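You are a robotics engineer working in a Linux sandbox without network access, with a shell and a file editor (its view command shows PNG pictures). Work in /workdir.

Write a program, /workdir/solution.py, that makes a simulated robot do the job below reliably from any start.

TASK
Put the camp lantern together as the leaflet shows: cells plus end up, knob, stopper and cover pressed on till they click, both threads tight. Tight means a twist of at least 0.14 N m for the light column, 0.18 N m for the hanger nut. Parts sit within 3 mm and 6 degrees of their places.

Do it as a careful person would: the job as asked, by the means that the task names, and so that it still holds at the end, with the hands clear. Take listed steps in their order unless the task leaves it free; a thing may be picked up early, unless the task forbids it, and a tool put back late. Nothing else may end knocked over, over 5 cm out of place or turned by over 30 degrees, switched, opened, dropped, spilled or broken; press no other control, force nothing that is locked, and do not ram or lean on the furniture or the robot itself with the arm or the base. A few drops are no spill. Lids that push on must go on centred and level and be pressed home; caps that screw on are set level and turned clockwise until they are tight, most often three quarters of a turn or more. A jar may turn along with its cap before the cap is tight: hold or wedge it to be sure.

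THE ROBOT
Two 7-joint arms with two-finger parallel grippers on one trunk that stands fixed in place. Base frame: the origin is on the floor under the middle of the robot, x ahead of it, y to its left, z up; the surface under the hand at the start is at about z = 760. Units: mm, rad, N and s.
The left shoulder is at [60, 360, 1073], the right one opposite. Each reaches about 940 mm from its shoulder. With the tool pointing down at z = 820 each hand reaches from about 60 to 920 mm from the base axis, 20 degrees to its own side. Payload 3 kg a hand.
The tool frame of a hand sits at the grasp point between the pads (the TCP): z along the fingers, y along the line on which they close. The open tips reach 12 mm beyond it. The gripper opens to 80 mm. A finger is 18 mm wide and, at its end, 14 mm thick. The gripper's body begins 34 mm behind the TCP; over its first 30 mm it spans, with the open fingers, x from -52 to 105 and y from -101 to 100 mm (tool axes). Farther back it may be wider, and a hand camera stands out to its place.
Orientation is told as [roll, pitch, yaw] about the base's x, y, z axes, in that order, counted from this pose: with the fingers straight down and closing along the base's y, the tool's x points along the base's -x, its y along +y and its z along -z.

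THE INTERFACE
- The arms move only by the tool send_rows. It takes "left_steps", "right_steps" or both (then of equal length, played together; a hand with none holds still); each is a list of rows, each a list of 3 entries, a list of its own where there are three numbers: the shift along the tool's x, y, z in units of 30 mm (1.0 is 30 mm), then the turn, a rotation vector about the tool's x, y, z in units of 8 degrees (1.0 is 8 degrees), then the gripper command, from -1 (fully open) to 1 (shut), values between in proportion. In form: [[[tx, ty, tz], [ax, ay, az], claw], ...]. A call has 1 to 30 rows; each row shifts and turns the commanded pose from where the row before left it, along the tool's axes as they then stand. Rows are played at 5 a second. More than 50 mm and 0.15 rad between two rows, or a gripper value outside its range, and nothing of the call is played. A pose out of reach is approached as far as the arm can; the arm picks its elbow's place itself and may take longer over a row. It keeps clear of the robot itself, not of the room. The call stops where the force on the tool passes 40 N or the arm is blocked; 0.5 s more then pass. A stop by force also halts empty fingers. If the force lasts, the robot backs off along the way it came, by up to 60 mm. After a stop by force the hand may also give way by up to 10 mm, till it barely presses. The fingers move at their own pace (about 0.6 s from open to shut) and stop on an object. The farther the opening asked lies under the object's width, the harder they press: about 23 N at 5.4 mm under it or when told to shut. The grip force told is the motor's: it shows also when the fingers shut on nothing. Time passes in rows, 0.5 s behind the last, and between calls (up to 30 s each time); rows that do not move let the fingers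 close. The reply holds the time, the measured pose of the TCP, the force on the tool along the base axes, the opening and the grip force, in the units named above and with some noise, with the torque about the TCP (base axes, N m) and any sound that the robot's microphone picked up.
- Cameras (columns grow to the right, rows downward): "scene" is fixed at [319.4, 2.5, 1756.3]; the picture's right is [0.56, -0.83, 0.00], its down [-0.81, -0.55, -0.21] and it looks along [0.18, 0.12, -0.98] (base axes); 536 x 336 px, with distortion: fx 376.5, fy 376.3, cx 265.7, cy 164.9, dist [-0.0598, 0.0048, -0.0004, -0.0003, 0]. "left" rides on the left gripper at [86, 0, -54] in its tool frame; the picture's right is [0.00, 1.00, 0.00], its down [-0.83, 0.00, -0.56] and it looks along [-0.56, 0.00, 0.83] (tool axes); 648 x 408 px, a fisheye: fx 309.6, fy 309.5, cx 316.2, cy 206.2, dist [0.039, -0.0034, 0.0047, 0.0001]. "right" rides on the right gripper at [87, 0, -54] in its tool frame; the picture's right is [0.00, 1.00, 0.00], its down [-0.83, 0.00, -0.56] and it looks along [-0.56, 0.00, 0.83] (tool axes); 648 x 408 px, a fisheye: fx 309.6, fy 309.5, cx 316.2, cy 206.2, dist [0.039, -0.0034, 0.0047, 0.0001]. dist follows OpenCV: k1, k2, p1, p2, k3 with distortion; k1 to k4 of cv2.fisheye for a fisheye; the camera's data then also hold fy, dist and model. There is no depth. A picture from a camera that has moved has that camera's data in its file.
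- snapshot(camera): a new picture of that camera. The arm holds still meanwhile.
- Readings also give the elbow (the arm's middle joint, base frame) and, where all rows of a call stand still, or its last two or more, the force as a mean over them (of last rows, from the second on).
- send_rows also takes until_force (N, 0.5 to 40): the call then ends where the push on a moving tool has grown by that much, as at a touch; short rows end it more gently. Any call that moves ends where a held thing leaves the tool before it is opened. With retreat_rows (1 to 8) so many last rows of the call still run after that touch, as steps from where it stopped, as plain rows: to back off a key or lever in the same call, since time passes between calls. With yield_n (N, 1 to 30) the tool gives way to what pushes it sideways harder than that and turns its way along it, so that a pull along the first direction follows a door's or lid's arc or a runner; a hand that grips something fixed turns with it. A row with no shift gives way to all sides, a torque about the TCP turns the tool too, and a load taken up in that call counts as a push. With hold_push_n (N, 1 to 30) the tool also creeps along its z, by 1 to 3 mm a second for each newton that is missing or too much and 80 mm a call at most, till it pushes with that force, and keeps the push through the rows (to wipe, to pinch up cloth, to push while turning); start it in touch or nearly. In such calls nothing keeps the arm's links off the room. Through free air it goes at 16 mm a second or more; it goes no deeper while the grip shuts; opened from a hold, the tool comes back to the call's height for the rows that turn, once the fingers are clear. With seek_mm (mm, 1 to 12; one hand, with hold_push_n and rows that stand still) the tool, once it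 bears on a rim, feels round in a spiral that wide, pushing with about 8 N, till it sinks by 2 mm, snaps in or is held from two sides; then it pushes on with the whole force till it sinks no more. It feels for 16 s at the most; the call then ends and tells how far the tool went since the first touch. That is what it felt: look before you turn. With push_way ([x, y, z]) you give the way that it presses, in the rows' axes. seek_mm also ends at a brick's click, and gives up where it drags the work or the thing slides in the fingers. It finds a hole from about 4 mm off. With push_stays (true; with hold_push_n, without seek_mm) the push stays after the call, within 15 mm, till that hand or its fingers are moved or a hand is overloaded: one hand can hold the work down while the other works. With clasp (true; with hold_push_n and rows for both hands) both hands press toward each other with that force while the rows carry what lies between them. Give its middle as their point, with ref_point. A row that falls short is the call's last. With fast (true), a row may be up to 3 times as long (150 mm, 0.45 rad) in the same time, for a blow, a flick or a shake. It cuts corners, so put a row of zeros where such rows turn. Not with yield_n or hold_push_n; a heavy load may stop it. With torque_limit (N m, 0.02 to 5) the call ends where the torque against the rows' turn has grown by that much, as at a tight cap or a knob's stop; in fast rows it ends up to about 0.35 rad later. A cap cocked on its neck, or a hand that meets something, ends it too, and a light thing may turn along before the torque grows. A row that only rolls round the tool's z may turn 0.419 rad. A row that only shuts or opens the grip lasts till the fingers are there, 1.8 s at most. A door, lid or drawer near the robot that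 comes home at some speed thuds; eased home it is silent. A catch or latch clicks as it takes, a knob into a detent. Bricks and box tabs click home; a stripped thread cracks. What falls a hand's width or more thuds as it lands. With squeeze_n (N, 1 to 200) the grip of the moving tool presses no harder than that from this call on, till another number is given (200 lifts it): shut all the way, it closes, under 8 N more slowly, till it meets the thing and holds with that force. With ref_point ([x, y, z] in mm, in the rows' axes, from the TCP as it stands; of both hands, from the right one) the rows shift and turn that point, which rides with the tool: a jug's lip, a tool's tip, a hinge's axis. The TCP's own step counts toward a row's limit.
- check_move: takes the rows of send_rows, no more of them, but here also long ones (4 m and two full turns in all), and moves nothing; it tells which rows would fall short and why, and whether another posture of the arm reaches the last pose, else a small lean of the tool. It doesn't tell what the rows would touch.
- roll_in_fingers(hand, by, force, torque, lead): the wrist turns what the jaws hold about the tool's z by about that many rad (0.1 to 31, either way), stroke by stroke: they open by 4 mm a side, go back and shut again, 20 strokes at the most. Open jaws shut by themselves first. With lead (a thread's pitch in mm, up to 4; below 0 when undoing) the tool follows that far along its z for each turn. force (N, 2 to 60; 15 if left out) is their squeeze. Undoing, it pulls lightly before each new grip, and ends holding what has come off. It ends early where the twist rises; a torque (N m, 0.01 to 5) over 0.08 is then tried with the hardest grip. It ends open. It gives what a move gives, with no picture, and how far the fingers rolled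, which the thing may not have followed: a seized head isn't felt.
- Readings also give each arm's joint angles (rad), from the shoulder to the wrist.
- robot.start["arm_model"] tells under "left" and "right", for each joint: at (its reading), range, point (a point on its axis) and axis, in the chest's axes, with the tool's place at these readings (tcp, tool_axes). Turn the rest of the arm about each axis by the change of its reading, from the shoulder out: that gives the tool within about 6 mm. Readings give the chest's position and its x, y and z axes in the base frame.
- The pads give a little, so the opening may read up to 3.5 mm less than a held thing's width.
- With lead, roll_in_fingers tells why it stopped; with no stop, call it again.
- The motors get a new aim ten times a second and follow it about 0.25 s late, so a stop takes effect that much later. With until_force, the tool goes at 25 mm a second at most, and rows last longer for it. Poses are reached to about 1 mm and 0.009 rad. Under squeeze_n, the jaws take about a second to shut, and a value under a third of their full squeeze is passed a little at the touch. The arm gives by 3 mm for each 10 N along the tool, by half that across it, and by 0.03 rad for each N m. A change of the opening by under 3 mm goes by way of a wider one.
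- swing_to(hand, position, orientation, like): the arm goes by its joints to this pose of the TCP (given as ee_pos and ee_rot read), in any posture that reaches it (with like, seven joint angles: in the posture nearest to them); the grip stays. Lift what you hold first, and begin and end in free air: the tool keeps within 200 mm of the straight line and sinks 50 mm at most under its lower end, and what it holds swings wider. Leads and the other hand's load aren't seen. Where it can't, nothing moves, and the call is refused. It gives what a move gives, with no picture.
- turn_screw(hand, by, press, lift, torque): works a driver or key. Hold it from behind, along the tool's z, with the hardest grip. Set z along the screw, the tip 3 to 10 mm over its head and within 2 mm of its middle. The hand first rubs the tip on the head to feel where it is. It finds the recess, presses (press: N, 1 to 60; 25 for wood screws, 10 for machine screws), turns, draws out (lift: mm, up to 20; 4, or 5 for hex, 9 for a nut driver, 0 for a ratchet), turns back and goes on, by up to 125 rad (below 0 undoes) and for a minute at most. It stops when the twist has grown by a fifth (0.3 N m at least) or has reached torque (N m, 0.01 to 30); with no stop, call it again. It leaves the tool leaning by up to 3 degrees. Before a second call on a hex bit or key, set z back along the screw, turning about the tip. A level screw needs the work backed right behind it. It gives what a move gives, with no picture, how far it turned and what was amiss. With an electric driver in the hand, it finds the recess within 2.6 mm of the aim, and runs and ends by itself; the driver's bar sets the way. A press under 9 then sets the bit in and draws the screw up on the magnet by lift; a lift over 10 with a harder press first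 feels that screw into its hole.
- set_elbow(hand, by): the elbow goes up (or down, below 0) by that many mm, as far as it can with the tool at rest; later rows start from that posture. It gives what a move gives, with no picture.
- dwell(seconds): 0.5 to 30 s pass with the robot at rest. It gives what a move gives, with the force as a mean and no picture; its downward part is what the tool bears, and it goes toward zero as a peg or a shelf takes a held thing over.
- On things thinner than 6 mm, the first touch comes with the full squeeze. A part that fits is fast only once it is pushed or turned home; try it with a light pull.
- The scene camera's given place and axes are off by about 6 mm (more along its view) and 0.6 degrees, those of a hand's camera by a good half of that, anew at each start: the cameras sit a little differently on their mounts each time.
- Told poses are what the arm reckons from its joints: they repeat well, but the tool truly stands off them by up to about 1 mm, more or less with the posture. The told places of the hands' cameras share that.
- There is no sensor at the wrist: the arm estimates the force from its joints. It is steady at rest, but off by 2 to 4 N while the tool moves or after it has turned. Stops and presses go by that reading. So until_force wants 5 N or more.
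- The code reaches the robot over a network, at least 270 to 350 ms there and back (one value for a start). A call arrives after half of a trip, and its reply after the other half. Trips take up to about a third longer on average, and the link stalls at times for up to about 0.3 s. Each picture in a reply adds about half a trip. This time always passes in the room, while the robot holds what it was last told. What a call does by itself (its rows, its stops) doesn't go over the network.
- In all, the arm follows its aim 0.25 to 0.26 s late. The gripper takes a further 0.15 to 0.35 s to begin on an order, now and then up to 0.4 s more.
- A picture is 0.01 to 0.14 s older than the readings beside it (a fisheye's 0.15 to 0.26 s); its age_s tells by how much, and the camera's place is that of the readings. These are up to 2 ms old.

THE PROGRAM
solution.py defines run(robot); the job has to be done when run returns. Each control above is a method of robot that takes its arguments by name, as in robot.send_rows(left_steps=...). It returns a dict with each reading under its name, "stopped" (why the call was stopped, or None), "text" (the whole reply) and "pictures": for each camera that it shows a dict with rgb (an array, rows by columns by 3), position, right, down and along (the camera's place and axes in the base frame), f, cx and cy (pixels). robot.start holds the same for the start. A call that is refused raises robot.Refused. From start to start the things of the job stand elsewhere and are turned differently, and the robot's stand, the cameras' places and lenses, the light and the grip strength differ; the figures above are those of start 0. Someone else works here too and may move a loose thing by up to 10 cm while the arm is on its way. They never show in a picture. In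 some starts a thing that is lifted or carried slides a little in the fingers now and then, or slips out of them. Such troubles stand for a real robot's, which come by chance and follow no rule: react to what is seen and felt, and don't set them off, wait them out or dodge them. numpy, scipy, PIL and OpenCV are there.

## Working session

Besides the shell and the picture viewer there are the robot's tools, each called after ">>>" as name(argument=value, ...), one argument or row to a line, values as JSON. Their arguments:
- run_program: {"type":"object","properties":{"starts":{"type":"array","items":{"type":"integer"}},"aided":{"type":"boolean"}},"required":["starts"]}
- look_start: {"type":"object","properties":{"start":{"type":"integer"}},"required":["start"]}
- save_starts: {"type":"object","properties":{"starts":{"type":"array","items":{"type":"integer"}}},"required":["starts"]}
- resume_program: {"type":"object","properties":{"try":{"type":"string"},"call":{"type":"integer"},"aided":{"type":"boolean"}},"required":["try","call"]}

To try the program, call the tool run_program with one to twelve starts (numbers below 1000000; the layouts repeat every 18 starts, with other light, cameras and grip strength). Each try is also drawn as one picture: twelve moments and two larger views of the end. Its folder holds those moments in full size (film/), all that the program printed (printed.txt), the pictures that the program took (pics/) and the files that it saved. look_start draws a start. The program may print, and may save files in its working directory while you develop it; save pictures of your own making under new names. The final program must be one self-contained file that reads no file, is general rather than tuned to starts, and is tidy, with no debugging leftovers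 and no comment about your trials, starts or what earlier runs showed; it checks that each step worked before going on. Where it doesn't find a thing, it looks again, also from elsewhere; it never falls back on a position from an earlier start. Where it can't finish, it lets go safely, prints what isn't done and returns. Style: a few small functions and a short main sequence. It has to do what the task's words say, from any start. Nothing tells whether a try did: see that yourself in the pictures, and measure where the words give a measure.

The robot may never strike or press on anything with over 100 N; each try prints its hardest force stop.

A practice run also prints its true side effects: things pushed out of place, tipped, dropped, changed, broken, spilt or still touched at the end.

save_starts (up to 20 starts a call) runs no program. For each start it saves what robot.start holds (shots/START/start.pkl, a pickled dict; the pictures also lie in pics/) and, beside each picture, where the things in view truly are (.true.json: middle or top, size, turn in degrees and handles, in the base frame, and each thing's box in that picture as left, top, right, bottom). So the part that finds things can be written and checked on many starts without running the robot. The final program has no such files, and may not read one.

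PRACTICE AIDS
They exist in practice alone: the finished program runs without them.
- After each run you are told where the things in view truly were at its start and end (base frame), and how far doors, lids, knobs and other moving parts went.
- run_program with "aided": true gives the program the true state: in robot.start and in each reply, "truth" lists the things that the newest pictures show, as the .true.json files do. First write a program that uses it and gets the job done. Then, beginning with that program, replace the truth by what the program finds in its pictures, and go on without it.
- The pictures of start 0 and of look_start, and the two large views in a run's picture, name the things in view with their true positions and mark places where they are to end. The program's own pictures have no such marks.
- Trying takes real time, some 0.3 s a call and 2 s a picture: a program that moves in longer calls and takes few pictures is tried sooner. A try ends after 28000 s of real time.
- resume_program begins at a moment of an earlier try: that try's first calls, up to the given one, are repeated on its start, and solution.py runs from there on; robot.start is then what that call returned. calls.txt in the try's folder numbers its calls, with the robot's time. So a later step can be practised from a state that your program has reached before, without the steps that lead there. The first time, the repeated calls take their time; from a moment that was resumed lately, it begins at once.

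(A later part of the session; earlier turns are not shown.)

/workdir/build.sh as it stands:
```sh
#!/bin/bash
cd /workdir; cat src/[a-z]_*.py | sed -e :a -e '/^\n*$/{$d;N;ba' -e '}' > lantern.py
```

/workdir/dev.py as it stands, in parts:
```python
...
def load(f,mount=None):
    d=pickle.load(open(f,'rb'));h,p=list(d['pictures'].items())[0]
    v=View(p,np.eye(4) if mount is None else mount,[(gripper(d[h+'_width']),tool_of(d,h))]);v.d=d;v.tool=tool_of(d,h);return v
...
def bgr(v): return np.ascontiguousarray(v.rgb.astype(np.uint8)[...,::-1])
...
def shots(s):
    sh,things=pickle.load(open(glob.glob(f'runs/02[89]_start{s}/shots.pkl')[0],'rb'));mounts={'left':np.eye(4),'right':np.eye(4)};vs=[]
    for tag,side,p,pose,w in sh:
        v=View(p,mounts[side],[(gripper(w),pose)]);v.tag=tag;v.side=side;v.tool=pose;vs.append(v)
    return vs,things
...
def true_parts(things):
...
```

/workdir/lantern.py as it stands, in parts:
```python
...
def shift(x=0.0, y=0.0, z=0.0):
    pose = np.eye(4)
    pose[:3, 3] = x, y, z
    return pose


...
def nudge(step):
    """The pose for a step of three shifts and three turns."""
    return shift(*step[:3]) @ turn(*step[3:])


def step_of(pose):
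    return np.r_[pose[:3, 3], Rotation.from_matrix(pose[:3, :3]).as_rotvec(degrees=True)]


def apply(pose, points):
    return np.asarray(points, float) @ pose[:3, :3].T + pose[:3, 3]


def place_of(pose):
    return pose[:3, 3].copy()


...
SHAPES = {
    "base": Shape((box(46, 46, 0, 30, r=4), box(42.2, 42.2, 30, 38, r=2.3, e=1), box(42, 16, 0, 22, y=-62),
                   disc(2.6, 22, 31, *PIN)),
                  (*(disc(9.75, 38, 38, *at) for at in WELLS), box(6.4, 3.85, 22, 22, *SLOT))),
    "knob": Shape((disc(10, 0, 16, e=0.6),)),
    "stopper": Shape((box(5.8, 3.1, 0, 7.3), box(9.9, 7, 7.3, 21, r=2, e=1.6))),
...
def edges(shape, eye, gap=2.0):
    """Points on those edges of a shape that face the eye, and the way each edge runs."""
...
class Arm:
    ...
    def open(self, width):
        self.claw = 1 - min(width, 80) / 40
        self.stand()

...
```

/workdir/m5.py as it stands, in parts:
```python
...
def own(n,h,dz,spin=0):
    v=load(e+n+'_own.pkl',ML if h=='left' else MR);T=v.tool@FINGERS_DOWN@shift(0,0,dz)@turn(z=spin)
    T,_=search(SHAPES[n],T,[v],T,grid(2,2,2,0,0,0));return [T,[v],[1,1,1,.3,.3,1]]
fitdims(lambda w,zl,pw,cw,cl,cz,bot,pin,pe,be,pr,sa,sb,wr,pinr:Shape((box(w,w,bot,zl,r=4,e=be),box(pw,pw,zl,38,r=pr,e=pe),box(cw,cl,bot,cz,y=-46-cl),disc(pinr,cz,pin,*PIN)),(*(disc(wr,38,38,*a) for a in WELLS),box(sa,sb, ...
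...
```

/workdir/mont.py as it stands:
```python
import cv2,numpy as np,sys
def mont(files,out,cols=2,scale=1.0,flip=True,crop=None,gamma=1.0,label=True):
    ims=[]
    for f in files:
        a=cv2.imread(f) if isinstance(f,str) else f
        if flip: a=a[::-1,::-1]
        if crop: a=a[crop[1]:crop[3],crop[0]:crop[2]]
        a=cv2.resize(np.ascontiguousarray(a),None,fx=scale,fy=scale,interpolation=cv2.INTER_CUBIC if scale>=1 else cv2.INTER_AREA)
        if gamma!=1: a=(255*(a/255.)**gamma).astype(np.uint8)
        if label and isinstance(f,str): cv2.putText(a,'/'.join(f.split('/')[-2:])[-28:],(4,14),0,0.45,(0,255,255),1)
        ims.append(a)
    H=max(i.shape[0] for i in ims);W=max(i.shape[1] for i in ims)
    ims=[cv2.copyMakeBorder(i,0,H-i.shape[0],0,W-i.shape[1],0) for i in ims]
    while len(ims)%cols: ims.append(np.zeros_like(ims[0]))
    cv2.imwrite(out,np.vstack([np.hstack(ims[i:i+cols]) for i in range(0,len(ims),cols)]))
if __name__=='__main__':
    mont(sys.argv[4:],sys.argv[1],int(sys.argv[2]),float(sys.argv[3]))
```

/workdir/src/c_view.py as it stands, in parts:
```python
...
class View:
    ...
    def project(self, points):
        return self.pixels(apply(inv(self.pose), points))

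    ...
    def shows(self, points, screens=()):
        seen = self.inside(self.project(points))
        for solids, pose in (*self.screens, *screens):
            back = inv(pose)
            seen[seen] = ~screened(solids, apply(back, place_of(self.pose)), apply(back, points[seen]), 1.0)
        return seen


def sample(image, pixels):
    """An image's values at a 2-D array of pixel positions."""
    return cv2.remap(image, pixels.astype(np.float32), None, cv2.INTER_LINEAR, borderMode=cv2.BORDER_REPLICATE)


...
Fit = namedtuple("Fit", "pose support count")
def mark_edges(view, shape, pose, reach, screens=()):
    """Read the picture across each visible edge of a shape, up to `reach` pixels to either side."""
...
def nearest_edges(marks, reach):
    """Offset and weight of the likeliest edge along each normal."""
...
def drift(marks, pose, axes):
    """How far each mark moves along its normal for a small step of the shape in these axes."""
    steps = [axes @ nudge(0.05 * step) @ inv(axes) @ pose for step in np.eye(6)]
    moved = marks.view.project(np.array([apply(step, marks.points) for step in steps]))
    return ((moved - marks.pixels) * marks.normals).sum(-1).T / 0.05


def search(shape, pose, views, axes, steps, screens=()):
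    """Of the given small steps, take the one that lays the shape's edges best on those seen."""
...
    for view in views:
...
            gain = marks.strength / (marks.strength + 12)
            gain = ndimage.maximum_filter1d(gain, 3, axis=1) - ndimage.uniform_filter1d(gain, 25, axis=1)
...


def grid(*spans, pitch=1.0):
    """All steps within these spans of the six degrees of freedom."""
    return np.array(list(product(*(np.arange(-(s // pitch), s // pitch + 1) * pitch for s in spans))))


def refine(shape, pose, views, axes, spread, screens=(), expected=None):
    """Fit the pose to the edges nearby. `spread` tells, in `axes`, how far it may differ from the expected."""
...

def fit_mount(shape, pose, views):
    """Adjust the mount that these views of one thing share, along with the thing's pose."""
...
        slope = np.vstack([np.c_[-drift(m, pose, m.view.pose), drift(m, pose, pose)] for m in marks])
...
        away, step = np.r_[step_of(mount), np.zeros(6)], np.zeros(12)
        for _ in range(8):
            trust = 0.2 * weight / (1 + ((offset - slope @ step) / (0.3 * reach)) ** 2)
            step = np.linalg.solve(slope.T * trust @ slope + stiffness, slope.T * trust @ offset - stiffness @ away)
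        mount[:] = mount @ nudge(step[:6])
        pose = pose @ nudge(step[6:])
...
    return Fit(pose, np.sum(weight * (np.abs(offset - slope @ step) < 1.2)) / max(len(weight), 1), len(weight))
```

```bash
cd /workdir && python3 - <<'E'
s=open('src/c_view.py').read()
a=s.index('def search(');b=s.index('def grid(')
s=s[:a]+'''def search(shape, pose, views, axes, steps, screens=()):
    """Of the given small steps, take the one that lays the shape's edges best on those seen."""
    score = np.zeros(len(steps))
    for view in views:
        moves = drift(mark_edges(view, shape, pose, 0, screens), pose, axes) @ steps.T
        if len(moves):
            marks = mark_edges(view, shape, pose, np.abs(moves).max() + 6, screens)
            gain = marks.strength / (marks.strength + 12)
            gain = ndimage.maximum_filter1d(gain, 3, axis=1) - ndimage.uniform_filter1d(gain, 25, axis=1)
            score += np.take_along_axis(gain, np.rint(2 * (moves - marks.offsets[0])).astype(int), 1).sum(0)
    return axes @ nudge(steps[np.argmax(score - 1e-6 * norm(steps, axis=1))]) @ inv(axes) @ pose


'''+s[b:]
a=s.index('def fit_mount(')
s=s[:a]+'''def fit_mount(shape, pose, views):
    """Adjust the mount that these views of one thing share, along with the thing's pose."""
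    mount, stiffness = views[0].mount, np.diag(1 / np.square([4, 4, 8, 0.5, 0.5, 0.5] + [1e3] * 6))
    alone = [search(shape, pose, [view], pose, grid(9, 9, 15, 0, 0, 3, pitch=1.5)) for view in views]
    alone = [refine(shape, own, [view], own, [5, 5, 5, 3, 3, 3]).pose for view, own in zip(views, alone)]
    for reach in (8, 4, 3, 2, 2):
        marks = [mark_edges(view, shape, own, min(reach, 4)) for view, own in zip(views, alone)]
        slope = np.vstack([np.c_[-drift(m, pose, m.view.pose), drift(m, pose, pose)] for m in marks])
        offset, weight = np.hstack([nearest_edges(m, min(reach, 4)) for m in marks])
        offset += np.hstack([((m.pixels - m.view.project(apply(pose, m.points))) * m.normals).sum(1) for m in marks])
        away, step = np.r_[step_of(mount), np.zeros(6)], np.zeros(12)
        for _ in range(8):
            trust = 0.2 * weight / (1 + ((offset - slope @ step) / (0.3 * reach)) ** 2)
            step = np.linalg.solve(slope.T * trust @ slope + stiffness, slope.T * trust @ offset - stiffness @ away)
        mount[:] = mount @ nudge(step[:6])
        pose = pose @ nudge(step[6:])
        alone = [pose] * len(views)
    return Fit(pose, np.sum(weight * (np.abs(offset - slope @ step) < 1.2)) / max(len(weight), 1), len(weight))
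'''
open('src/c_view.py','w').write(s)
E
./build.sh; sed -i 's/T,_=search(/T=search(/' exp.py
cat > t1.py <<'E'
from dev import *
import pickle
M={};rng=np.random.default_rng(0)
for s in range(18,36):
    vs,th=shots(s);tp=true_parts(th);o=[]
    for side,name in(('left','cover'),('right','roof')):
        cv=[v for v in vs if v.tag=='cal' and v.side==side];T0=[T for k,T,t in tp if k==name][0]
        f=fit_mount(SHAPES[name],T0@nudge(rng.normal(size=6)*[2,2,3,0,0,1]),cv)
        M[s,side]=cv[0].mount.copy();o.append(f'{step_of(cv[0].mount)[:3].round(1)} {step_of(inv(T0)@f.pose)[:3].round(1)} {f.support:.2f}')
    print(s,*o)
pickle.dump(M,open('mounts.pkl','wb'))
E
time python3 t1.py
```

```text
18 [ 0.6  3.5 -8.2] [-0.7 -1.5  7.4] 0.24 [0.8 1.1 0.8] [ 0.9  0.6 -0.5] 0.58
19 [-0.6  1.5  0.4] [-5.1  0.7 -0.8] 0.35 [ 0.7 -0.6 -2.4] [ 0.4 -0.1  0.3] 0.89
20 [ 0.1  0.5 -3.9] [-0.4 -0.5  0.1] 0.89 [0.  0.3 1.7] [-0.3 -0.3 -0.6] 0.61
21 [-1.6  0.5 -1.2] [-0.6 -0.1  0.2] 0.90 [ 2.   1.9 -0.4] [2.3 1.5 2.3] 0.48
22 [-0.3 -0.  -0.6] [5.2 2.3 0.1] 0.22 [-0.9  2.4 -1.6] [ 0.1 -0.1  1. ] 0.85
23 [ 0.8 -0.6  0.1] [-0.  -0.1  3.3] 0.23 [-0.  -1.4  1.9] [ 0.   0.7 -1.4] 0.56
24 [-0.6 -0.9  2.1] [-0.3 -0.4  5.4] 0.32 [-0.5  2.6 -6.4] [-0.9  0.   0.3] 0.75
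25 [ 1.  -2.2  2.1] [-0.9  0.7 -0.8] 0.50 [ 2.2  2.8 -4.8] [-0.6 -0.   2.8] 0.82
26 [ 0.2  0.1 -7.8] [ 0.4 -0.2 -0.4] 0.90 [-1.6 -1.1 -9.6] [-0.9 -0.2  1.1] 0.88
27 [1.3 0.7 1.6] [-1.8  0.3 -2.1] 0.68 [ 0.6  0.1 -5.5] [ 1.2 -0.6  0.2] 0.47
28 [-2.5 -1.4 -1.4] [ 0.3  0.3 -0.9] 0.90 [-1.3  3.7  2.1] [-0.4  0.3  0.2] 0.78
29 [ 2.9 -2.   2.1] [ 0.4 -0.5 -0.4] 0.84 [-0.7 -0.9 -1.4] [-0.4  0.4  2.2] 0.66
30 [ 1.5 -1.8  7.6] [  1.   -0.6 -10.1] 0.26 [ 1.8 -2.7  3.9] [-0.5 -1.9 -4.5] 0.55
31 [1.3 0.8 4.4] [ 0.1 -0.3 -0.5] 0.91 [-1.2 -3.3 -5.8] [0.2 0.8 0.7] 0.86
32 [ 0.3 -0.3  7.9] [ 1.2 -0.5 -0.1] 0.87 [-2.1 -0.4 -1. ] [-0.4 -0.5  0.1] 0.86
33 [-2.4 -0.7 -2.6] [ 0.8 -0.2 -0.2] 0.90 [-1.4 -0.2 -4.1] [ 0.6  3.9 -1.4] 0.33
34 [-1.4 -1.6  6.6] [ 2.8 -2.5 -3.6] 0.66 [-2.7  0.6  0.6] [-0.5 -0.1  1.1] 0.86
35 [-1.  -0.6  0.6] [ 0.1  0.2 -0.6] 0.89 [-0.4 -0.1  4.8] [-0.8 -0.1  0.3] 0.82
real	0m14.955s
user	0m23.455s
sys	0m2.926s
```

```bash
cd /workdir && cat > t2.py <<'E'
from dev import *
import pickle
rng=np.random.default_rng(0)
for s in (18,22,23,30):
    vs,th=shots(s);tp=true_parts(th);o=[]
    for side,name in(('left','cover'),('right','roof')):
        cv=[v for v in vs if v.tag=='cal' and v.side==side];T0=[T for k,T,t in tp if k==name][0];S=SHAPES[name]
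        for v in cv:
            T=search(S,T0,[v],T0,grid(9,9,15,0,0,3,pitch=1.5));f=refine(S,T,[v],T,[5,5,5,3,3,3])
            print(s,side,step_of(inv(T0)@T),step_of(inv(T0)@f.pose),'%.2f'%f.support,f.count)
E
time python3 t2.py
```

```text
18 left [-1.5  4.5 -4.5  0.   0.   0. ] [-1.19  5.97 -2.69  0.53  0.57 -0.32] 0.92 503
18 left [ 4.5  3.  -3.   0.   0.   0. ] [ 4.99  4.43 -0.35  0.58  0.06  0.11] 0.91 363
18 left [ 4.5 -1.5 -4.5  0.   0.   0. ] [ 5.26 -2.03 -3.23 -0.19 -0.66 -0.2 ] 0.92 547
18 left [ 0. -3. -6.  0.  0.  0.] [ 0.2  -2.71 -3.08  1.51 -0.74  0.15] 0.90 464
18 right [-0.  -4.5  0.   0.   0.  -0. ] [-0.4  -4.16  0.13 -0.11 -0.1  -0.53] 0.88 348
18 right [ 3.  -3.  -4.5  0.   0.  -0. ] [ 3.79 -2.51 -3.77 -0.2  -0.84 -0.39] 0.85 275
18 right [ 6.   1.5 -1.5  0.   0.  -1.5] [ 4.77  1.4  -0.15 -0.    0.06 -0.91] 0.88 390
18 right [ 1.5  3.  -1.5  0.   0.  -1.5] [ 1.07  2.98 -1.29  0.06 -0.07 -0.77] 0.90 343
22 left [ 3.  -3.  -4.5  0.   0.  -0. ] [ 5.01 -1.94 -1.41  0.23 -0.44 -0.18] 0.91 503
22 left [ 0.  -6.  -1.5  0.   0.  -0. ] [ 0.09 -6.85  0.95 -0.01  0.03 -0.15] 0.88 365
22 left [-4.5 -3.  -3.   0.   0.  -0. ] [-4.91 -4.76 -1.51 -0.8   0.06 -0.14] 0.90 505
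22 left [-4.5  3.  -1.5  0.   0.  -0. ] [-5.76  2.68 -0.03  0.03  0.73 -0.1 ] 0.89 496
22 right [-0.  -1.5 -3.   0.   0.  -0. ] [ 0.91 -1.7  -1.42  0.14  0.27  0.13] 0.84 390
22 right [ 3. -0. -3.  0.  0. -0.] [ 2.62 -0.49 -1.98 -1.08  0.2   0.31] 0.85 271
22 right [ 1.5 -0.  -3.   0.   0.  -0. ] [ 1.29  0.77 -2.66  0.14 -0.08  0.25] 0.89 348
22 right [-0.   1.5 -6.   0.   0.  -0. ] [-1.67  1.11 -1.89  0.1  -0.09  0.39] 0.85 344
23 left [-3.  -0.  -1.5  0.   0.   0. ] [-3.99  0.25 -1.31  0.14  0.65  0.58] 0.91 504
23 left [-1.5  3.   0.   0.   0.   0. ] [-1.37  3.64  0.31  0.34  0.16  0.64] 0.88 374
23 left [ 1.5  3.  -3.   0.   0.   0. ] [ 3.07  3.28 -1.28  0.27 -0.63  0.59] 0.86 547
23 left [ 3.  -1.5 -1.5  0.   0.   1.5] [ 3.79 -1.5  -0.62 -0.33 -0.38  0.73] 0.90 393
23 right [ 0.  -1.5  1.5  0.   0.  -0. ] [-0.53 -1.25  1.76 -0.36 -0.32  0.4 ] 0.84 389
23 right [ 1.5  0.  -1.5  0.   0.  -0. ] [ 0.97 -0.99  0.62 -0.33  0.26  0.24] 0.82 287
23 right [ 0.   1.5 -1.5  0.   0.  -0. ] [-0.02  0.34  0.43 -0.26 -0.34  0.19] 0.78 348
23 right [-1.5  1.5 -1.5  0.   0.  -0. ] [-0.17  1.53  1.07  0.49 -0.28  0.29] 0.82 344
30 left [-4.5  0.  -1.5  0.   0.   0. ] [-4.31  0.8   0.45 -0.13  0.1  -0.02] 0.84 545
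30 left [-1.5  4.5 -1.5  0.   0.   0. ] [-1.66  5.14 -0.23  0.41  0.67  0.05] 0.85 374
30 left [ 3.   4.5 -1.5  0.   0.   0. ] [3.74 3.74 0.26 0.41 0.12 0.  ] 0.87 504
30 left [ 4.5 -1.5 -1.5  0.   0.   0. ] [ 5.42 -1.37 -0.46  0.39 -1.01 -0.01] 0.79 467
30 right [ 1.5  4.5  0.   0.   0.  -0. ] [ 1.99  3.8   1.07  0.37  0.42 -0.09] 0.86 347
30 right [-3.   4.5 -3.   0.   0.  -0. ] [-2.35  3.81 -0.92 -0.22  0.84  0.16] 0.81 283
30 right [-4.5  0.   1.5  0.   0.  -0. ] [-4.55  0.34  1.42  0.46  0.19 -0.01] 0.86 390
30 right [-1.5 -6.  -4.5  0.   0.  -0. ] [-1.26 -5.3  -2.37 -1.68 -0.75 -0.29] 0.81 338
real	0m3.139s
user	0m5.096s
sys	0m0.796s
```

```bash
cd /workdir && python3 - <<'E'
s=open('src/c_view.py').read()
s=s.replace("for reach in (8, 4, 3, 2, 2):","for reach in (2, 4, 3, 2, 2):").replace("min(reach, 4)","reach")
s=s.replace("""        for _ in range(8):
            trust = 0.2 * weight / (1 + ((offset - slope @ step) / (0.3 * reach)) ** 2)""","""        for slack in (30, 10, 3, 1, 0.5, 0.3, 0.3):
            trust = 0.2 * weight / (1 + ((offset - slope @ step) / (slack * reach)) ** 2)""")
open('src/c_view.py','w').write(s)
E
./build.sh; time python3 t1.py
```

```text
18 [ 0.6  2.4 -6.7] [-1.  -1.9  5.5] 0.24 [0.6 1.1 0.9] [ 1.   0.6 -0.9] 0.56
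19 [-0.6  1.7  0.6] [-4.8  0.9 -1.2] 0.37 [ 0.7 -0.6 -2.4] [ 0.4 -0.1  0.3] 0.90
20 [ 0.1  0.5 -3.9] [-0.4 -0.5  0.1] 0.89 [0.  1.8 3.4] [-0.6 -0.4 -2.2] 0.60
21 [-1.6  0.6 -1.2] [-0.6 -0.1  0.1] 0.90 [ 2.3  1.8 -0.6] [2.  1.3 2.4] 0.50
22 [-0.3  0.1 -0.7] [5.2 1.9 0.3] 0.23 [-1.3 -2.5  5. ] [-3.1  0.7 -5.9] 0.50
23 [ 1.  -0.8 -0.2] [-0.4 -0.3  3.4] 0.23 [-0.1 -0.8  1.9] [-0.   0.5 -1.2] 0.62
24 [-0.8 -2.3  1.8] [-0.7 -0.5  3.5] 0.32 [-0.3  0.3  0.6] [-0.1  1.8 -2.6] 0.43
25 [ 0.7 -3.5  1.1] [-0.4 -0.2 -0.4] 0.75 [ 2.1  2.8 -4.9] [-0.6 -0.   2.8] 0.81
26 [ 0.2  0.1 -7.8] [ 0.4 -0.2 -0.4] 0.90 [-1.5 -1.1 -9.8] [-0.9 -0.2  1.2] 0.88
27 [ 0.3  2.1 -0.2] [-1.3  0.5  0.1] 0.90 [ 0.6  0.1 -4.6] [ 1.3 -0.6  0.3] 0.46
28 [-2.5 -1.4 -1.4] [ 0.3  0.3 -0.9] 0.90 [-1.1  3.1  1.7] [-0.5  0.3  0.3] 0.72
29 [ 2.2 -1.9  1.3] [ 0.4 -0.3  0.3] 0.68 [-2.2  1.2  2.9] [-1.9  2.   1.5] 0.43
30 [ 1.3 -2.   8.7] [  0.8  -0.9 -10.5] 0.28 [ 1.8 -2.7  3.9] [-0.5 -1.9 -4.5] 0.55
31 [1.3 0.7 4.4] [ 0.1 -0.3 -0.5] 0.91 [-1.1 -3.1 -5.8] [0.2 0.8 0.9] 0.82
32 [ 0.3 -0.3  7.9] [ 1.2 -0.5 -0.1] 0.87 [-2.1 -0.3 -1. ] [-0.4 -0.5  0. ] 0.86
33 [-2.4 -0.7 -2.6] [ 0.8 -0.2 -0.2] 0.90 [-1.5  0.2 -4.3] [ 0.4  3.9 -0.7] 0.32
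34 [-0.7 -2.9  8.9] [ 3.6 -2.2 -6.2] 0.62 [-2.7  0.7  0.6] [-0.5 -0.1  1.1] 0.86
35 [-1.  -0.6  0.6] [ 0.1  0.2 -0.6] 0.89 [-0.2 -0.4  5.4] [-0.8  0.2 -0.9] 0.63
real	0m15.343s
user	0m24.174s
sys	0m2.839s
```

```bash
cd /workdir && python3 - <<'E'
s=open('src/c_view.py').read()
s=s.replace("""    steps = [axes @ nudge(0.05 * step) @ inv(axes) @ pose for step in np.eye(6)]
    moved = marks.view.project(np.array([apply(step, marks.points) for step in steps]))
    return ((moved - marks.pixels) * marks.normals).sum(-1).T / 0.05""","""    steps = [axes @ nudge(0.05 * step) @ inv(axes) @ pose for step in np.eye(7, 6)]
    moved = marks.view.project(np.array([apply(step, marks.points) for step in steps]))
    return ((moved[:6] - moved[6]) * marks.normals).sum(-1).T / 0.05""")
open('src/c_view.py','w').write(s)
E
./build.sh; time python3 t1.py
```

```text
18 [0.1 3.8 0.7] [ 0.3  0.5 -0.5] 0.91 [ 0.1 -1.9 -3.7] [ 0.9 -0.4  1.4] 0.86
19 [-0.4  0.1 -0. ] [-0.3  0.1 -0.2] 0.92 [ 0.7 -0.6 -2.4] [ 0.4 -0.1  0.3] 0.90
20 [ 0.1  0.5 -3.9] [-0.4 -0.5  0.2] 0.89 [ 0.1 -2.7 -1.3] [ 0.7 -0.1  0.7] 0.87
21 [-1.6  0.6 -1.2] [-0.6 -0.   0.1] 0.90 [3.4 3.  2.3] [-0.  -0.3  1.2] 0.88
22 [-3.5  2.4  1.6] [-0.6 -0.9 -0.2] 0.88 [-0.9  2.4 -1.6] [ 0.1 -0.1  1. ] 0.85
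23 [1.2 1.  1.3] [ 0.2  0.1 -0.7] 0.89 [ 0.7 -0.5  0.4] [-0.1 -0.2  0.5] 0.77
24 [-1.2 -5.5 -1.5] [-0.7 -0.  -0.4] 0.87 [-0.7  2.7 -6.7] [-0.9 -0.2  0.5] 0.83
25 [ 1.  -3.8  1. ] [-0.5 -0.2 -0.4] 0.88 [ 2.2  2.9 -4.9] [-0.6 -0.   2.8] 0.82
26 [ 0.2  0.1 -7.8] [ 0.4 -0.2 -0.4] 0.90 [-1.6 -1.2 -9.5] [-0.9 -0.2  1. ] 0.89
27 [ 0.3  2.1 -0.2] [-1.3  0.4  0.1] 0.91 [  0.8   1.  -13. ] [ 0.5 -0.2  1.5] 0.88
28 [-2.5 -1.4 -1.3] [ 0.3  0.3 -0.9] 0.90 [-1.2  3.4  3.6] [-0.2 -0.   0.6] 0.89
29 [ 3.  -2.   2.3] [ 0.4 -0.4 -0.6] 0.89 [ 1.6 -1.2  1.1] [ 0.2 -0.3  0.5] 0.88
30 [ 3.4 -0.7 -0.5] [ 0.5  0.3 -0.4] 0.84 [ 3.  -2.3 -1.5] [-0.6  0.3  1.2] 0.85
31 [1.3 0.7 4.4] [ 0.1 -0.3 -0.5] 0.91 [-1.2 -3.2 -5.9] [0.3 0.8 0.7] 0.87
32 [ 0.3 -0.3  8. ] [ 1.2 -0.5 -0.1] 0.87 [-2.1 -0.4 -1. ] [-0.4 -0.5  0. ] 0.86
33 [-2.4 -0.7 -2.6] [ 0.8 -0.2 -0.2] 0.90 [-3.8  3.8 -6.5] [-1.6 -0.2  0.9] 0.87
34 [-2.9 -0.2  4.2] [ 2.3 -2.7 -0.6] 0.90 [-2.7  0.7  0.5] [-0.5 -0.1  1.1] 0.86
35 [-1.  -0.6  0.6] [ 0.1  0.2 -0.6] 0.89 [-0.5  0.2  4.3] [-0.8 -0.2  0.8] 0.86
real	0m14.707s
user	0m23.597s
sys	0m2.685s
```

```bash
cd /workdir && cat > src/e_scan.py <<'E'
# ---------------------------------------------------------------- finding things

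TABLE, MAT = 760.0, 766.0
ORIGIN, CELLS, CELL = np.array([216.0, -564.0]), (528, 752), 1.5


def floor_plan(z, coarse=1):
    """The middles of the cells of a grid over the bench, at a height."""
    x, y = (ORIGIN[k] + (np.arange(CELLS[k] // coarse) + 0.5) * CELL * coarse for k in (0, 1))
    return np.dstack([*np.meshgrid(x, y, indexing="ij"), np.full((len(x), len(y)), z)])


def hue(colours):
    return (colours + 3) / (colours.sum(-1, keepdims=True) + 9)


class Scan:
    """Views of the bench, laid over one another at a height: what is truly at that height comes out sharp."""

    def __init__(self, views):
        self.views, self.levels = views, {}

    def laid(self, view, z):
        """Where each cell shows in a view, and how well."""
        points = floor_plan(z, 8)
        shown = ndimage.binary_erosion(view.shows(points.reshape(-1, 3)).reshape(points.shape[:2]), border_value=1)
        weight = shown * 300 / norm(points - place_of(view.pose), axis=2)
        return (cv2.resize(coarse.astype(np.float32), CELLS[::-1]) for coarse in (view.project(points), weight ** 2))

    def level(self, z):
        """The hue of each cell, and its edge as a complex number of twice the edge's angle."""
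        z = TABLE + 3 * round((z - TABLE) / 3)
        if z not in self.levels:
            hues, edge, total = 0, 0, 0.3
            for view in self.views:
                pixels, weight = self.laid(view, z)
                colours = sample(view.rgb, pixels)
                dx, dy = (cv2.Sobel(np.sqrt(colours + 4), -1, *way) for way in ((0, 1), (1, 0)))
                xx, xy, yy = (cv2.transform(square, np.ones((1, 3))) for square in (dx * dx, dx * dy, dy * dy))
                edge = edge + np.dstack([xx - yy, 2 * xy]) * (weight / (xx + yy + 12))[..., None]
                hues, total = hues + hue(colours) * weight[..., None], total + weight
            edge = cv2.GaussianBlur(edge / total[..., None], None, 0.6)
            self.levels[z] = hues / (hues.sum(2, keepdims=True) + 1e-6), edge.view(np.complex64)[..., 0]
        return self.levels[z]

    def match(self, shape, rest, cells):
        """How well the outline of a shape in this attitude and at this height fits at each of the cells."""
        points, ways = edges(shape, rest[2, :3] * 3e3, 5.0)
        points, ways = apply(rest, points), ways @ rest[:2, :3].T @ [1, 1j]
        score = 0
        for point, way in zip(points, ways):
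            index = cells + int(np.rint(point[:2] / CELL) @ [CELLS[1], 1])
            score = score - (self.level(point[2])[1].take(index, mode="clip") * np.conj(way * way).astype(np.complex64)).real
        return score / len(points)
E
./build.sh; cat >> dev.py <<'E'
def survey_views(s):
    vs,th=shots(s);M=pickle.load(open('mounts.pkl','rb'))
    for v in vs: v.mount[:]=M[s,v.side]
    return [v for v in vs if v.tag=='survey'],true_parts(th)
E
cat > t2.py <<'E'
from dev import *
import time
for s in range(18,36):
    vs,tp=survey_views(s);sc=Scan(vs);t0=time.time();cells=np.arange(CELLS[0]*CELLS[1]);o=[]
    P=floor_plan(0)[...,:2]
    for k in ('globe','column','rod','nut','cell','knob'):
        m=np.max([sc.match(SHAPES[k],shift(z=z),cells) for z in(TABLE,MAT)],0).reshape(CELLS)
        near=np.zeros(CELLS,bool);own=[]
        for kk,T,t in tp:
            d=norm(P-T[:2,3],axis=2)
            if kk==k: own.append(m[d<10].max());near|=d<20
        j=np.unravel_index(np.where(near,0,m).argmax(),CELLS)
        o.append(f'{k} {min(own):.2f}/{m[j]:.2f}')
    print(s,' '.join(o),len(sc.levels),'%.1fs'%(time.time()-t0))
E
time python3 t2.py
```

```text
18 globe 0.70/0.50 column 0.26/0.24 rod 0.41/0.55 nut 0.51/0.46 cell 0.59/0.40 knob 0.62/0.56 13 3.4s
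19 globe 0.73/0.47 column 0.36/0.26 rod 0.48/0.45 nut 0.55/0.47 cell 0.61/0.36 knob 0.65/0.66 13 3.3s
20 globe 0.71/0.49 column 0.30/0.30 rod 0.48/0.49 nut 0.58/0.37 cell 0.53/0.37 knob 0.54/0.58 13 3.3s
21 globe 0.64/0.49 column 0.34/0.27 rod 0.53/0.48 nut 0.63/0.54 cell 0.09/0.46 knob 0.65/0.68 13 3.2s
22 globe 0.71/0.49 column 0.33/0.28 rod 0.46/0.54 nut 0.44/0.43 cell 0.63/0.38 knob 0.56/0.41 13 3.2s
23 globe 0.56/0.50 column 0.34/0.25 rod 0.46/0.48 nut 0.49/0.41 cell 0.54/0.49 knob 0.54/0.45 13 3.1s
24 globe 0.62/0.48 column 0.28/0.27 rod 0.47/0.53 nut 0.47/0.43 cell 0.60/0.39 knob 0.57/0.59 13 3.0s
25 globe 0.65/0.49 column 0.28/0.21 rod 0.33/0.53 nut 0.49/0.47 cell 0.58/0.45 knob 0.57/0.55 13 3.0s
26 globe 0.72/0.52 column 0.34/0.26 rod 0.46/0.45 nut 0.44/0.49 cell 0.70/0.37 knob 0.65/0.48 13 3.1s
27 globe 0.73/0.51 column 0.29/0.26 rod 0.46/0.45 nut 0.42/0.49 cell 0.68/0.37 knob 0.60/0.40 13 3.1s
28 globe 0.58/0.53 column 0.30/0.25 rod 0.54/0.43 nut 0.56/0.43 cell 0.58/0.40 knob 0.62/0.61 13 3.1s
29 globe 0.70/0.48 column 0.37/0.25 rod 0.51/0.56 nut 0.55/0.47 cell 0.64/0.41 knob 0.64/0.42 13 3.1s
30 globe 0.69/0.57 column 0.37/0.26 rod 0.48/0.46 nut 0.32/0.47 cell 0.54/0.42 knob 0.63/0.52 13 3.0s
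31 globe 0.69/0.50 column 0.36/0.25 rod 0.49/0.46 nut 0.54/0.46 cell 0.70/0.34 knob 0.61/0.63 13 3.0s
32 globe 0.69/0.52 column 0.34/0.25 rod 0.59/0.45 nut 0.55/0.37 cell 0.74/0.37 knob 0.65/0.65 13 3.0s
33 globe 0.66/0.50 column 0.32/0.30 rod 0.48/0.50 nut 0.44/0.49 cell 0.12/0.39 knob 0.57/0.62 13 3.0s
34 globe 0.69/0.48 column 0.31/0.25 rod 0.44/0.47 nut 0.38/0.49 cell 0.68/0.38 knob 0.59/0.71 13 3.0s
35 globe 0.68/0.50 column 0.30/0.25 rod 0.32/0.46 nut 0.44/0.44 cell 0.63/0.37 knob 0.56/0.58 13 2.9s
real	0m56.266s
user	0m59.259s
sys	0m1.068s
```

```bash
cd /workdir && cat > t2.py <<'E'
from dev import *
ims=[]
for s in (25,35):
    vs,tp=survey_views(s);sc=Scan(vs);cells=np.arange(CELLS[0]*CELLS[1])
    for k,z in (('rod',851),('nut',781)):
        m=np.max([sc.match(SHAPES[k],shift(z=z),cells) for z in(TABLE,MAT)],0).reshape(CELLS)
        im=cv2.cvtColor((abs(sc.level(z)[1])*255).clip(0,255).astype(np.uint8),cv2.COLOR_GRAY2BGR)
        pk=np.argwhere((m==ndimage.maximum_filter(m,15))&(m>.33))
        for i,j in pk: cv2.circle(im,(int(j),int(i)),12,(0,0,255),1)
        for kk,T,t in tp:
            if kk==k: i,j=(T[:2,3]-ORIGIN)/CELL;cv2.circle(im,(int(j),int(i)),15,(0,255,0),1)
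        ims.append(im)
mont(ims,'v/a.png',2,1,flip=True)
E
time python3 t2.py
```

```text
real	0m1.823s
user	0m1.917s
sys	0m0.248s
```

View /workdir/v/a.png

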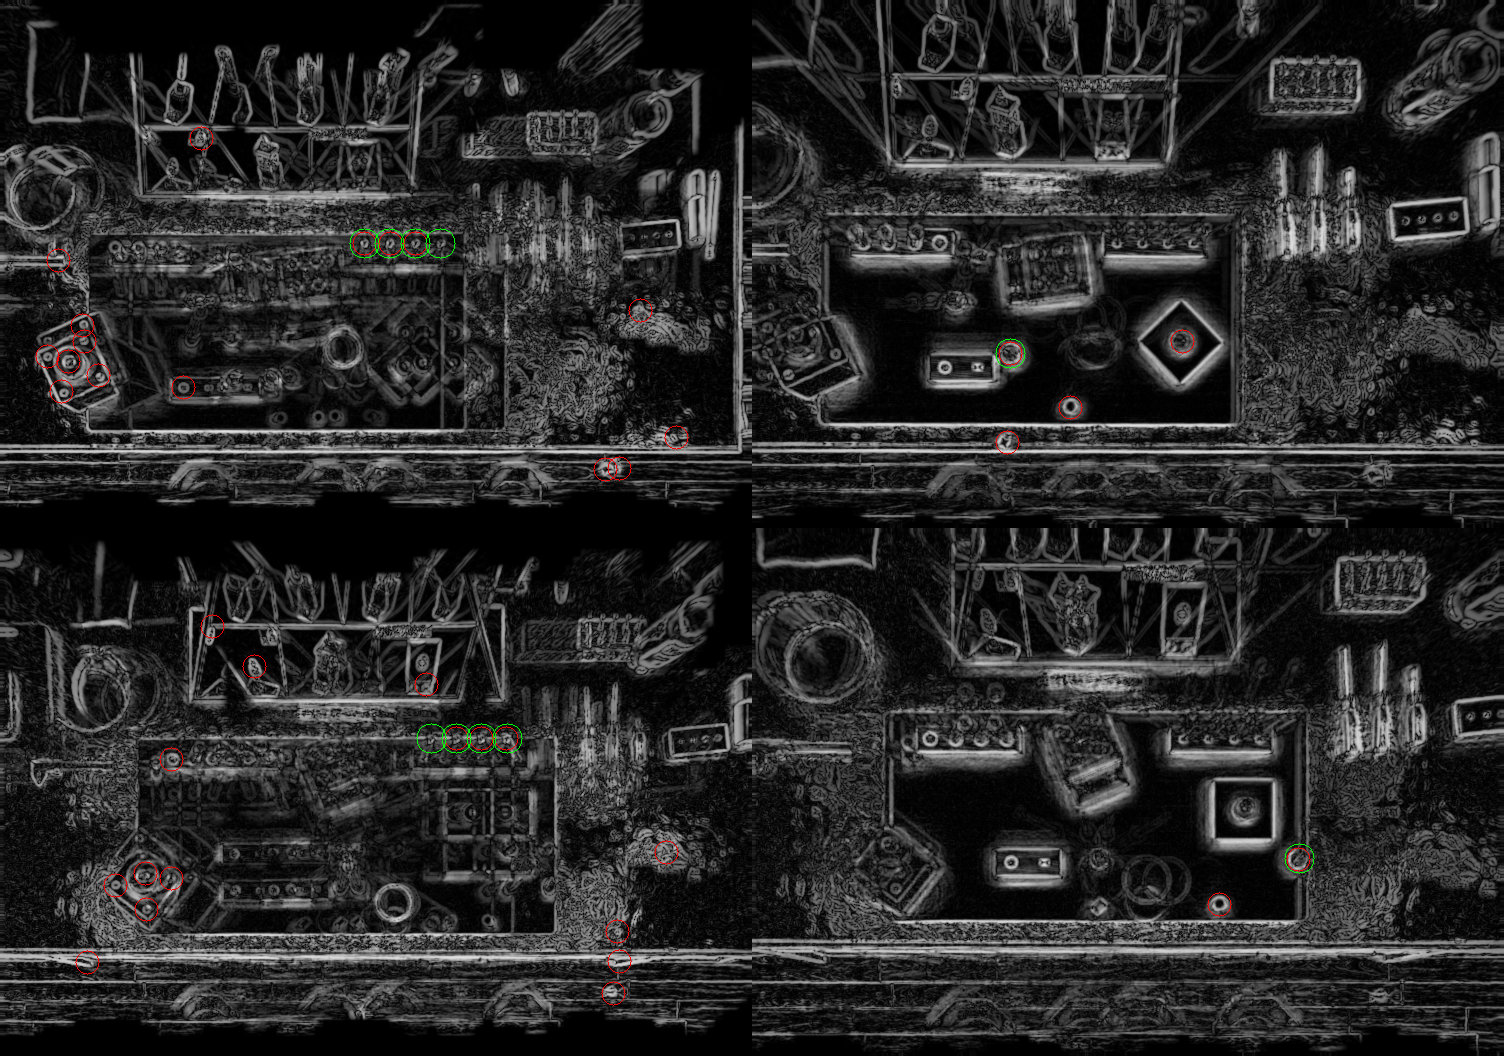

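```bash
cd /workdir && python3 - <<'E'
s=open('src/c_view.py').read()
a=s.index('def search(');b=s.index('def grid(')
s=s[:a]+'''def salience(marks):
    """How much the edge at each offset stands out from those near it."""
    gain = marks.strength / (marks.strength + 12)
    return ndimage.maximum_filter1d(gain, 3, axis=1) - ndimage.uniform_filter1d(gain, 25, axis=1)


def evidence(shape, pose, views, screens=()):
    """How plainly the views show the shape at this pose: about 0 if it is not there, 0.2 or more if it is."""
    gains = [salience(mark_edges(view, shape, pose, 6, screens)) for view in views]
    gains = np.concatenate([gain[:, gain.shape[1] // 2] for gain in gains])
    return gains.sum() / (len(gains) + 20)


def search(shape, pose, views, axes, steps, screens=()):
    """Of the given small steps, take the one that lays the shape's edges best on those seen."""
    score = -1e-6 * norm(steps, axis=1)
    for view in views:
        moves = drift(mark_edges(view, shape, pose, 0, screens), pose, axes) @ steps.T
        if len(moves):
            marks = mark_edges(view, shape, pose, np.abs(moves).max() + 6, screens)
            score += np.take_along_axis(salience(marks), np.rint(2 * (moves - marks.offsets[0])).astype(int), 1).sum(0)
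    return axes @ nudge(steps[score.argmax()]) @ inv(axes) @ pose


'''+s[b:]
open('src/c_view.py','w').write(s)
E
./build.sh; cat > t2.py <<'E'
from dev import *
import time
for s in range(18,36):
    vs,tp=survey_views(s);sc=Scan(vs);t0=time.time();cells=np.arange(CELLS[0]*CELLS[1]);o=[]
    P=floor_plan(0)[...,:2]
    for k in ('globe','column','rod','nut'):
        mm=np.array([sc.match(SHAPES[k],shift(z=z),cells).reshape(CELLS) for z in(TABLE,MAT)]);m=mm.max(0)
        for kk,T,t in tp:
            if kk in('cover','base','roof','knob','stopper','cell'): m[norm(P-T[:2,3],axis=2)<(50 if kk in('cover','base','roof') else 15)]=0
        pk=np.argwhere((m==ndimage.maximum_filter(m,11))&(m>.1));pk=pk[np.argsort(-m[tuple(pk.T)])][:20]
        own,oth,rk=[],[],[]
        for n,(i,j) in enumerate(pk):
            T=shift(*P[i,j],(TABLE,MAT)[mm[:,i,j].argmax()])
            e0=evidence(SHAPES[k],T,vs)
            if any(kk==k and norm(T0[:2,3]-P[i,j])<10 for kk,T0,t in tp): own.append(e0);rk.append(n)
            else: oth.append(e0)
        o.append(f'{k} {min(own+[9]):.2f}/{max(oth):.2f} n{len(own)} r{max(rk+[0])}')
    print(s,' | '.join(o),'%.1fs'%(time.time()-t0))
E
time python3 t2.py
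```

```text
18 globe 0.22/0.09 n1 r0 | column 0.18/0.11 n1 r0 | rod 0.12/0.09 n4 r5 | nut 0.21/0.17 n1 r0 2.8s
19 globe 0.28/0.10 n1 r0 | column 0.26/0.15 n1 r0 | rod 0.22/0.10 n4 r3 | nut 0.36/0.17 n1 r0 2.8s
20 globe 0.27/0.13 n1 r0 | column 0.23/0.15 n1 r1 | rod 0.15/0.11 n4 r5 | nut 0.35/0.20 n1 r0 2.7s
21 globe 0.19/0.11 n1 r0 | column 0.26/0.15 n1 r0 | rod 0.26/0.11 n4 r3 | nut 0.35/0.17 n1 r0 2.6s
22 globe 0.27/0.11 n1 r0 | column 0.25/0.11 n1 r0 | rod 0.23/0.10 n4 r5 | nut 0.26/0.16 n1 r0 2.7s
23 globe 0.13/0.09 n1 r0 | column 0.23/0.13 n1 r0 | rod 0.17/0.09 n4 r5 | nut 0.27/0.17 n1 r0 2.7s
24 globe 0.16/0.14 n1 r0 | column 0.23/0.09 n1 r0 | rod 0.17/0.11 n4 r5 | nut 0.24/0.21 n1 r0 2.6s
25 globe 0.24/0.09 n1 r0 | column 0.19/0.15 n1 r0 | rod 0.20/0.07 n4 r13 | nut 0.24/0.15 n1 r0 2.7s
26 globe 0.26/0.09 n1 r0 | column 0.22/0.14 n1 r0 | rod 0.22/0.10 n4 r3 | nut 0.22/0.17 n1 r0 2.7s
27 globe 0.27/0.13 n1 r0 | column 0.23/0.14 n1 r0 | rod 0.23/0.12 n4 r3 | nut 0.27/0.18 n1 r0 2.7s
28 globe 0.15/0.11 n1 r0 | column 0.21/0.13 n1 r0 | rod 0.12/0.12 n4 r3 | nut 0.31/0.19 n1 r0 2.7s
29 globe 0.32/0.11 n1 r0 | column 0.28/0.14 n1 r0 | rod 0.17/0.10 n4 r4 | nut 0.34/0.18 n1 r0 2.6s
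30 globe 0.25/0.10 n1 r0 | column 0.21/0.12 n1 r0 | rod 0.13/0.12 n4 r3 | nut 0.11/0.19 n1 r1 2.6s
31 globe 0.28/0.11 n1 r0 | column 0.23/0.12 n1 r0 | rod 0.22/0.11 n4 r3 | nut 0.25/0.17 n1 r0 2.8s
32 globe 0.28/0.11 n1 r0 | column 0.23/0.13 n1 r0 | rod 0.26/0.11 n4 r3 | nut 0.31/0.17 n1 r0 2.8s
33 globe 0.26/0.10 n1 r0 | column 0.25/0.15 n1 r0 | rod 0.19/0.10 n4 r3 | nut 0.16/0.17 n1 r0 2.8s
34 globe 0.24/0.10 n1 r0 | column 0.23/0.12 n1 r0 | rod 0.24/0.08 n4 r4 | nut 0.24/0.18 n1 r0 2.8s
35 globe 0.24/0.09 n1 r0 | column 0.22/0.12 n1 r0 | rod 0.16/0.13 n4 r14 | nut 0.25/0.17 n1 r0 2.8s
real	0m49.219s
user	0m51.620s
sys	0m0.817s
```

```bash
cd /workdir && cat > t3.py <<'E'
from dev import *
d=pickle.load(open('shots/3/start.pkl','rb'));a=d['pictures']['scene']['rgb'][...,::-1]
vs,tp=survey_views(21);vs2,tp2=survey_views(33)
def crop(v,p,n=90,z=4):
    c=v.project(np.array([p]))[0];o=c-n/2
    return cv2.warpAffine(bgr(v),np.array([[z,0,-o[0]*z],[0,z,-o[1]*z]],float),(n*z,n*z),flags=cv2.INTER_CUBIC)[::-1,::-1]
r=[]
for V,T in((vs,tp),(vs2,tp2)):
    p=[apply(t,[0,0,32]) for k,t,tl in T if tl>50][0];print(p)
    r+=[crop(V[i],p,110,3) for i in (1,5)]
top=cv2.resize(a,None,fx=1320/536,fy=1320/536,interpolation=cv2.INTER_CUBIC)
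cv2.imwrite('v/a.png',np.vstack([top[:,:1320],np.hstack(r)]))
E
python3 t3.py
```

```text
[727.  102.  777.5]
[724.  102.  775.5]
```

View /workdir/v/a.png

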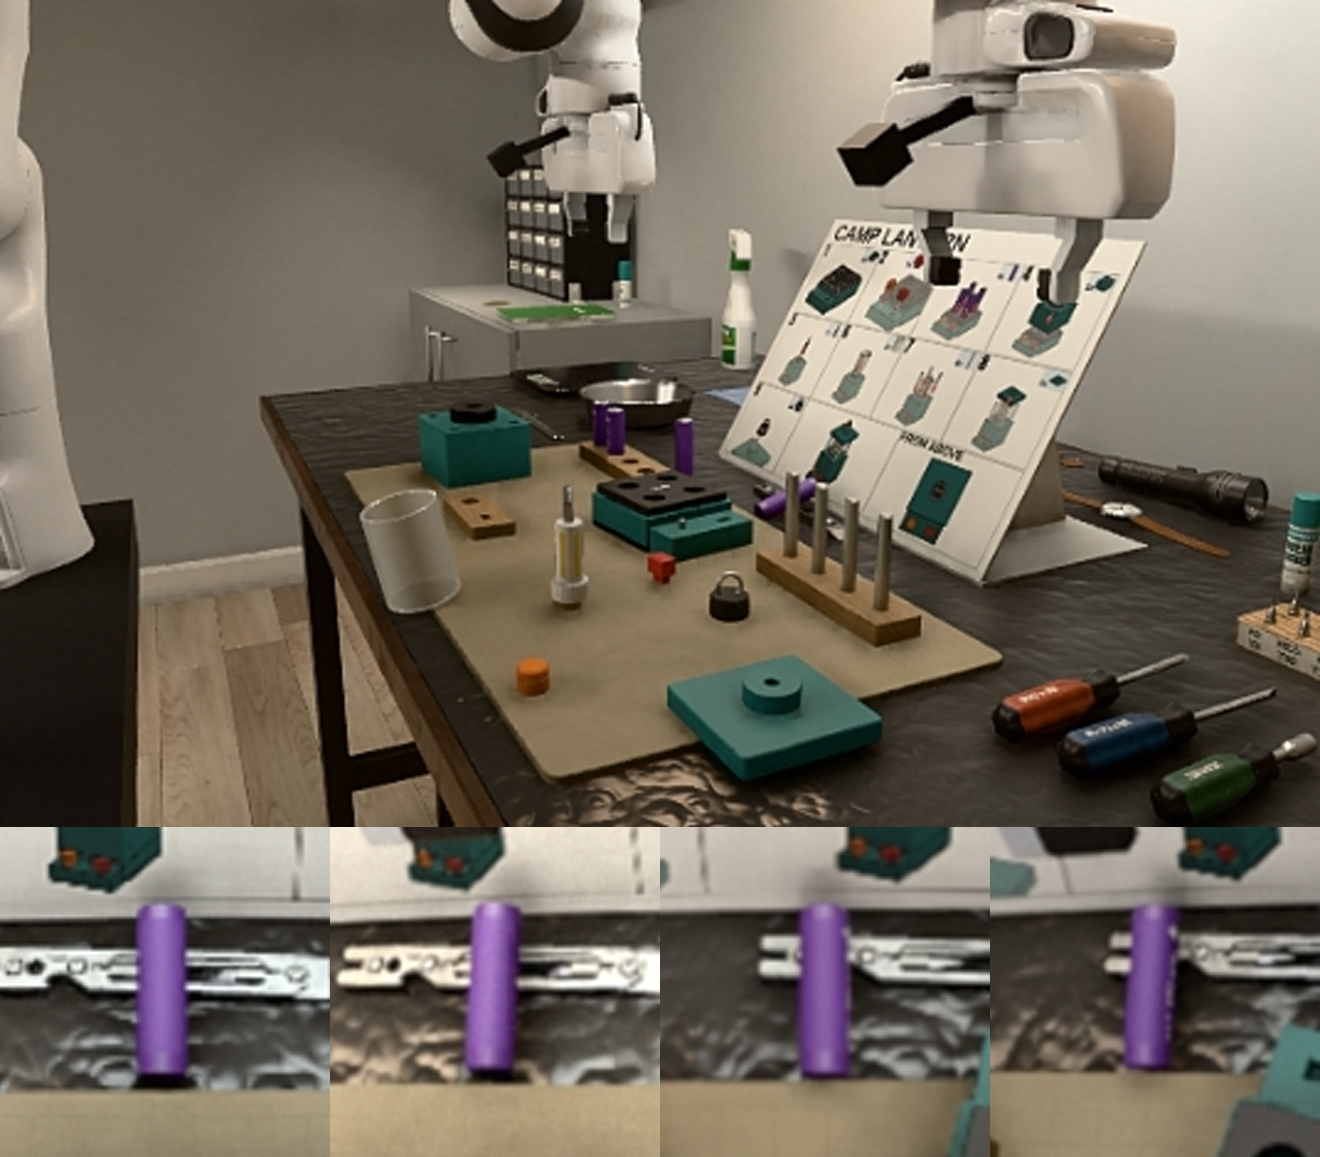

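```bash
cd /workdir
cat > t2.py <<'E'
from dev import *
import time
def ground(views,parts):
    plan=floor_plan(MAT,2);flat=plan.reshape(-1,3)
    middle=(np.abs(plan-np.median([place_of(p) for _,p in parts],0))[...,:2]<[130,250]).all(2)
    screens=[(SHAPES[k].solids,p) for k,p in parts]
    seen,mat,dark=np.zeros((3,*plan.shape[:2]))
    for view in views:
        pixels=view.project(plan);tones=np.log(sample(cv2.blur(view.rgb,(3,3)),pixels)+8)
        coarse=floor_plan(MAT,4)
        shown=view.shows(coarse.reshape(-1,3),screens).reshape(coarse.shape[:2])
        shown=ndimage.binary_erosion(shown).repeat(2,0).repeat(2,1)
        beige=shown&middle&(tones[...,0]-tones[...,2]>.2)&(tones[...,0]-tones[...,1]>0)&(tones[...,0]-tones[...,1]<.3)&(tones[...,1]>4.2)
        tones-=np.median(tones[beige],0)
        light=tones.mean(2);tint=norm(tones-light[...,None],axis=2)
        seen+=shown;mat+=shown&(tint<.06)&(light>-.5)&(light<.25);dark+=shown&(light<-.5)
    return seen,mat,dark
ims=[]
for s in (18,20,21,25,30,33):
    vs,tp=survey_views(s);t0=time.time()
    seen,mat,dark=ground(vs,[(k,T) for k,T,t in tp]);print(time.time()-t0)
    im=np.dstack([dark,mat,seen-mat-dark])/np.maximum(seen,1)[...,None]*255;ims.append(im.astype(np.uint8))
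mont(ims,'v/a.png',3,1.3,flip=True)
E
time python3 t2.py
```

```text
0.5580592155456543
0.5497982501983643
0.5534498691558838
0.5694842338562012
0.560431718826294
0.5508608818054199
real	0m3.758s
user	0m6.871s
sys	0m0.105s
```

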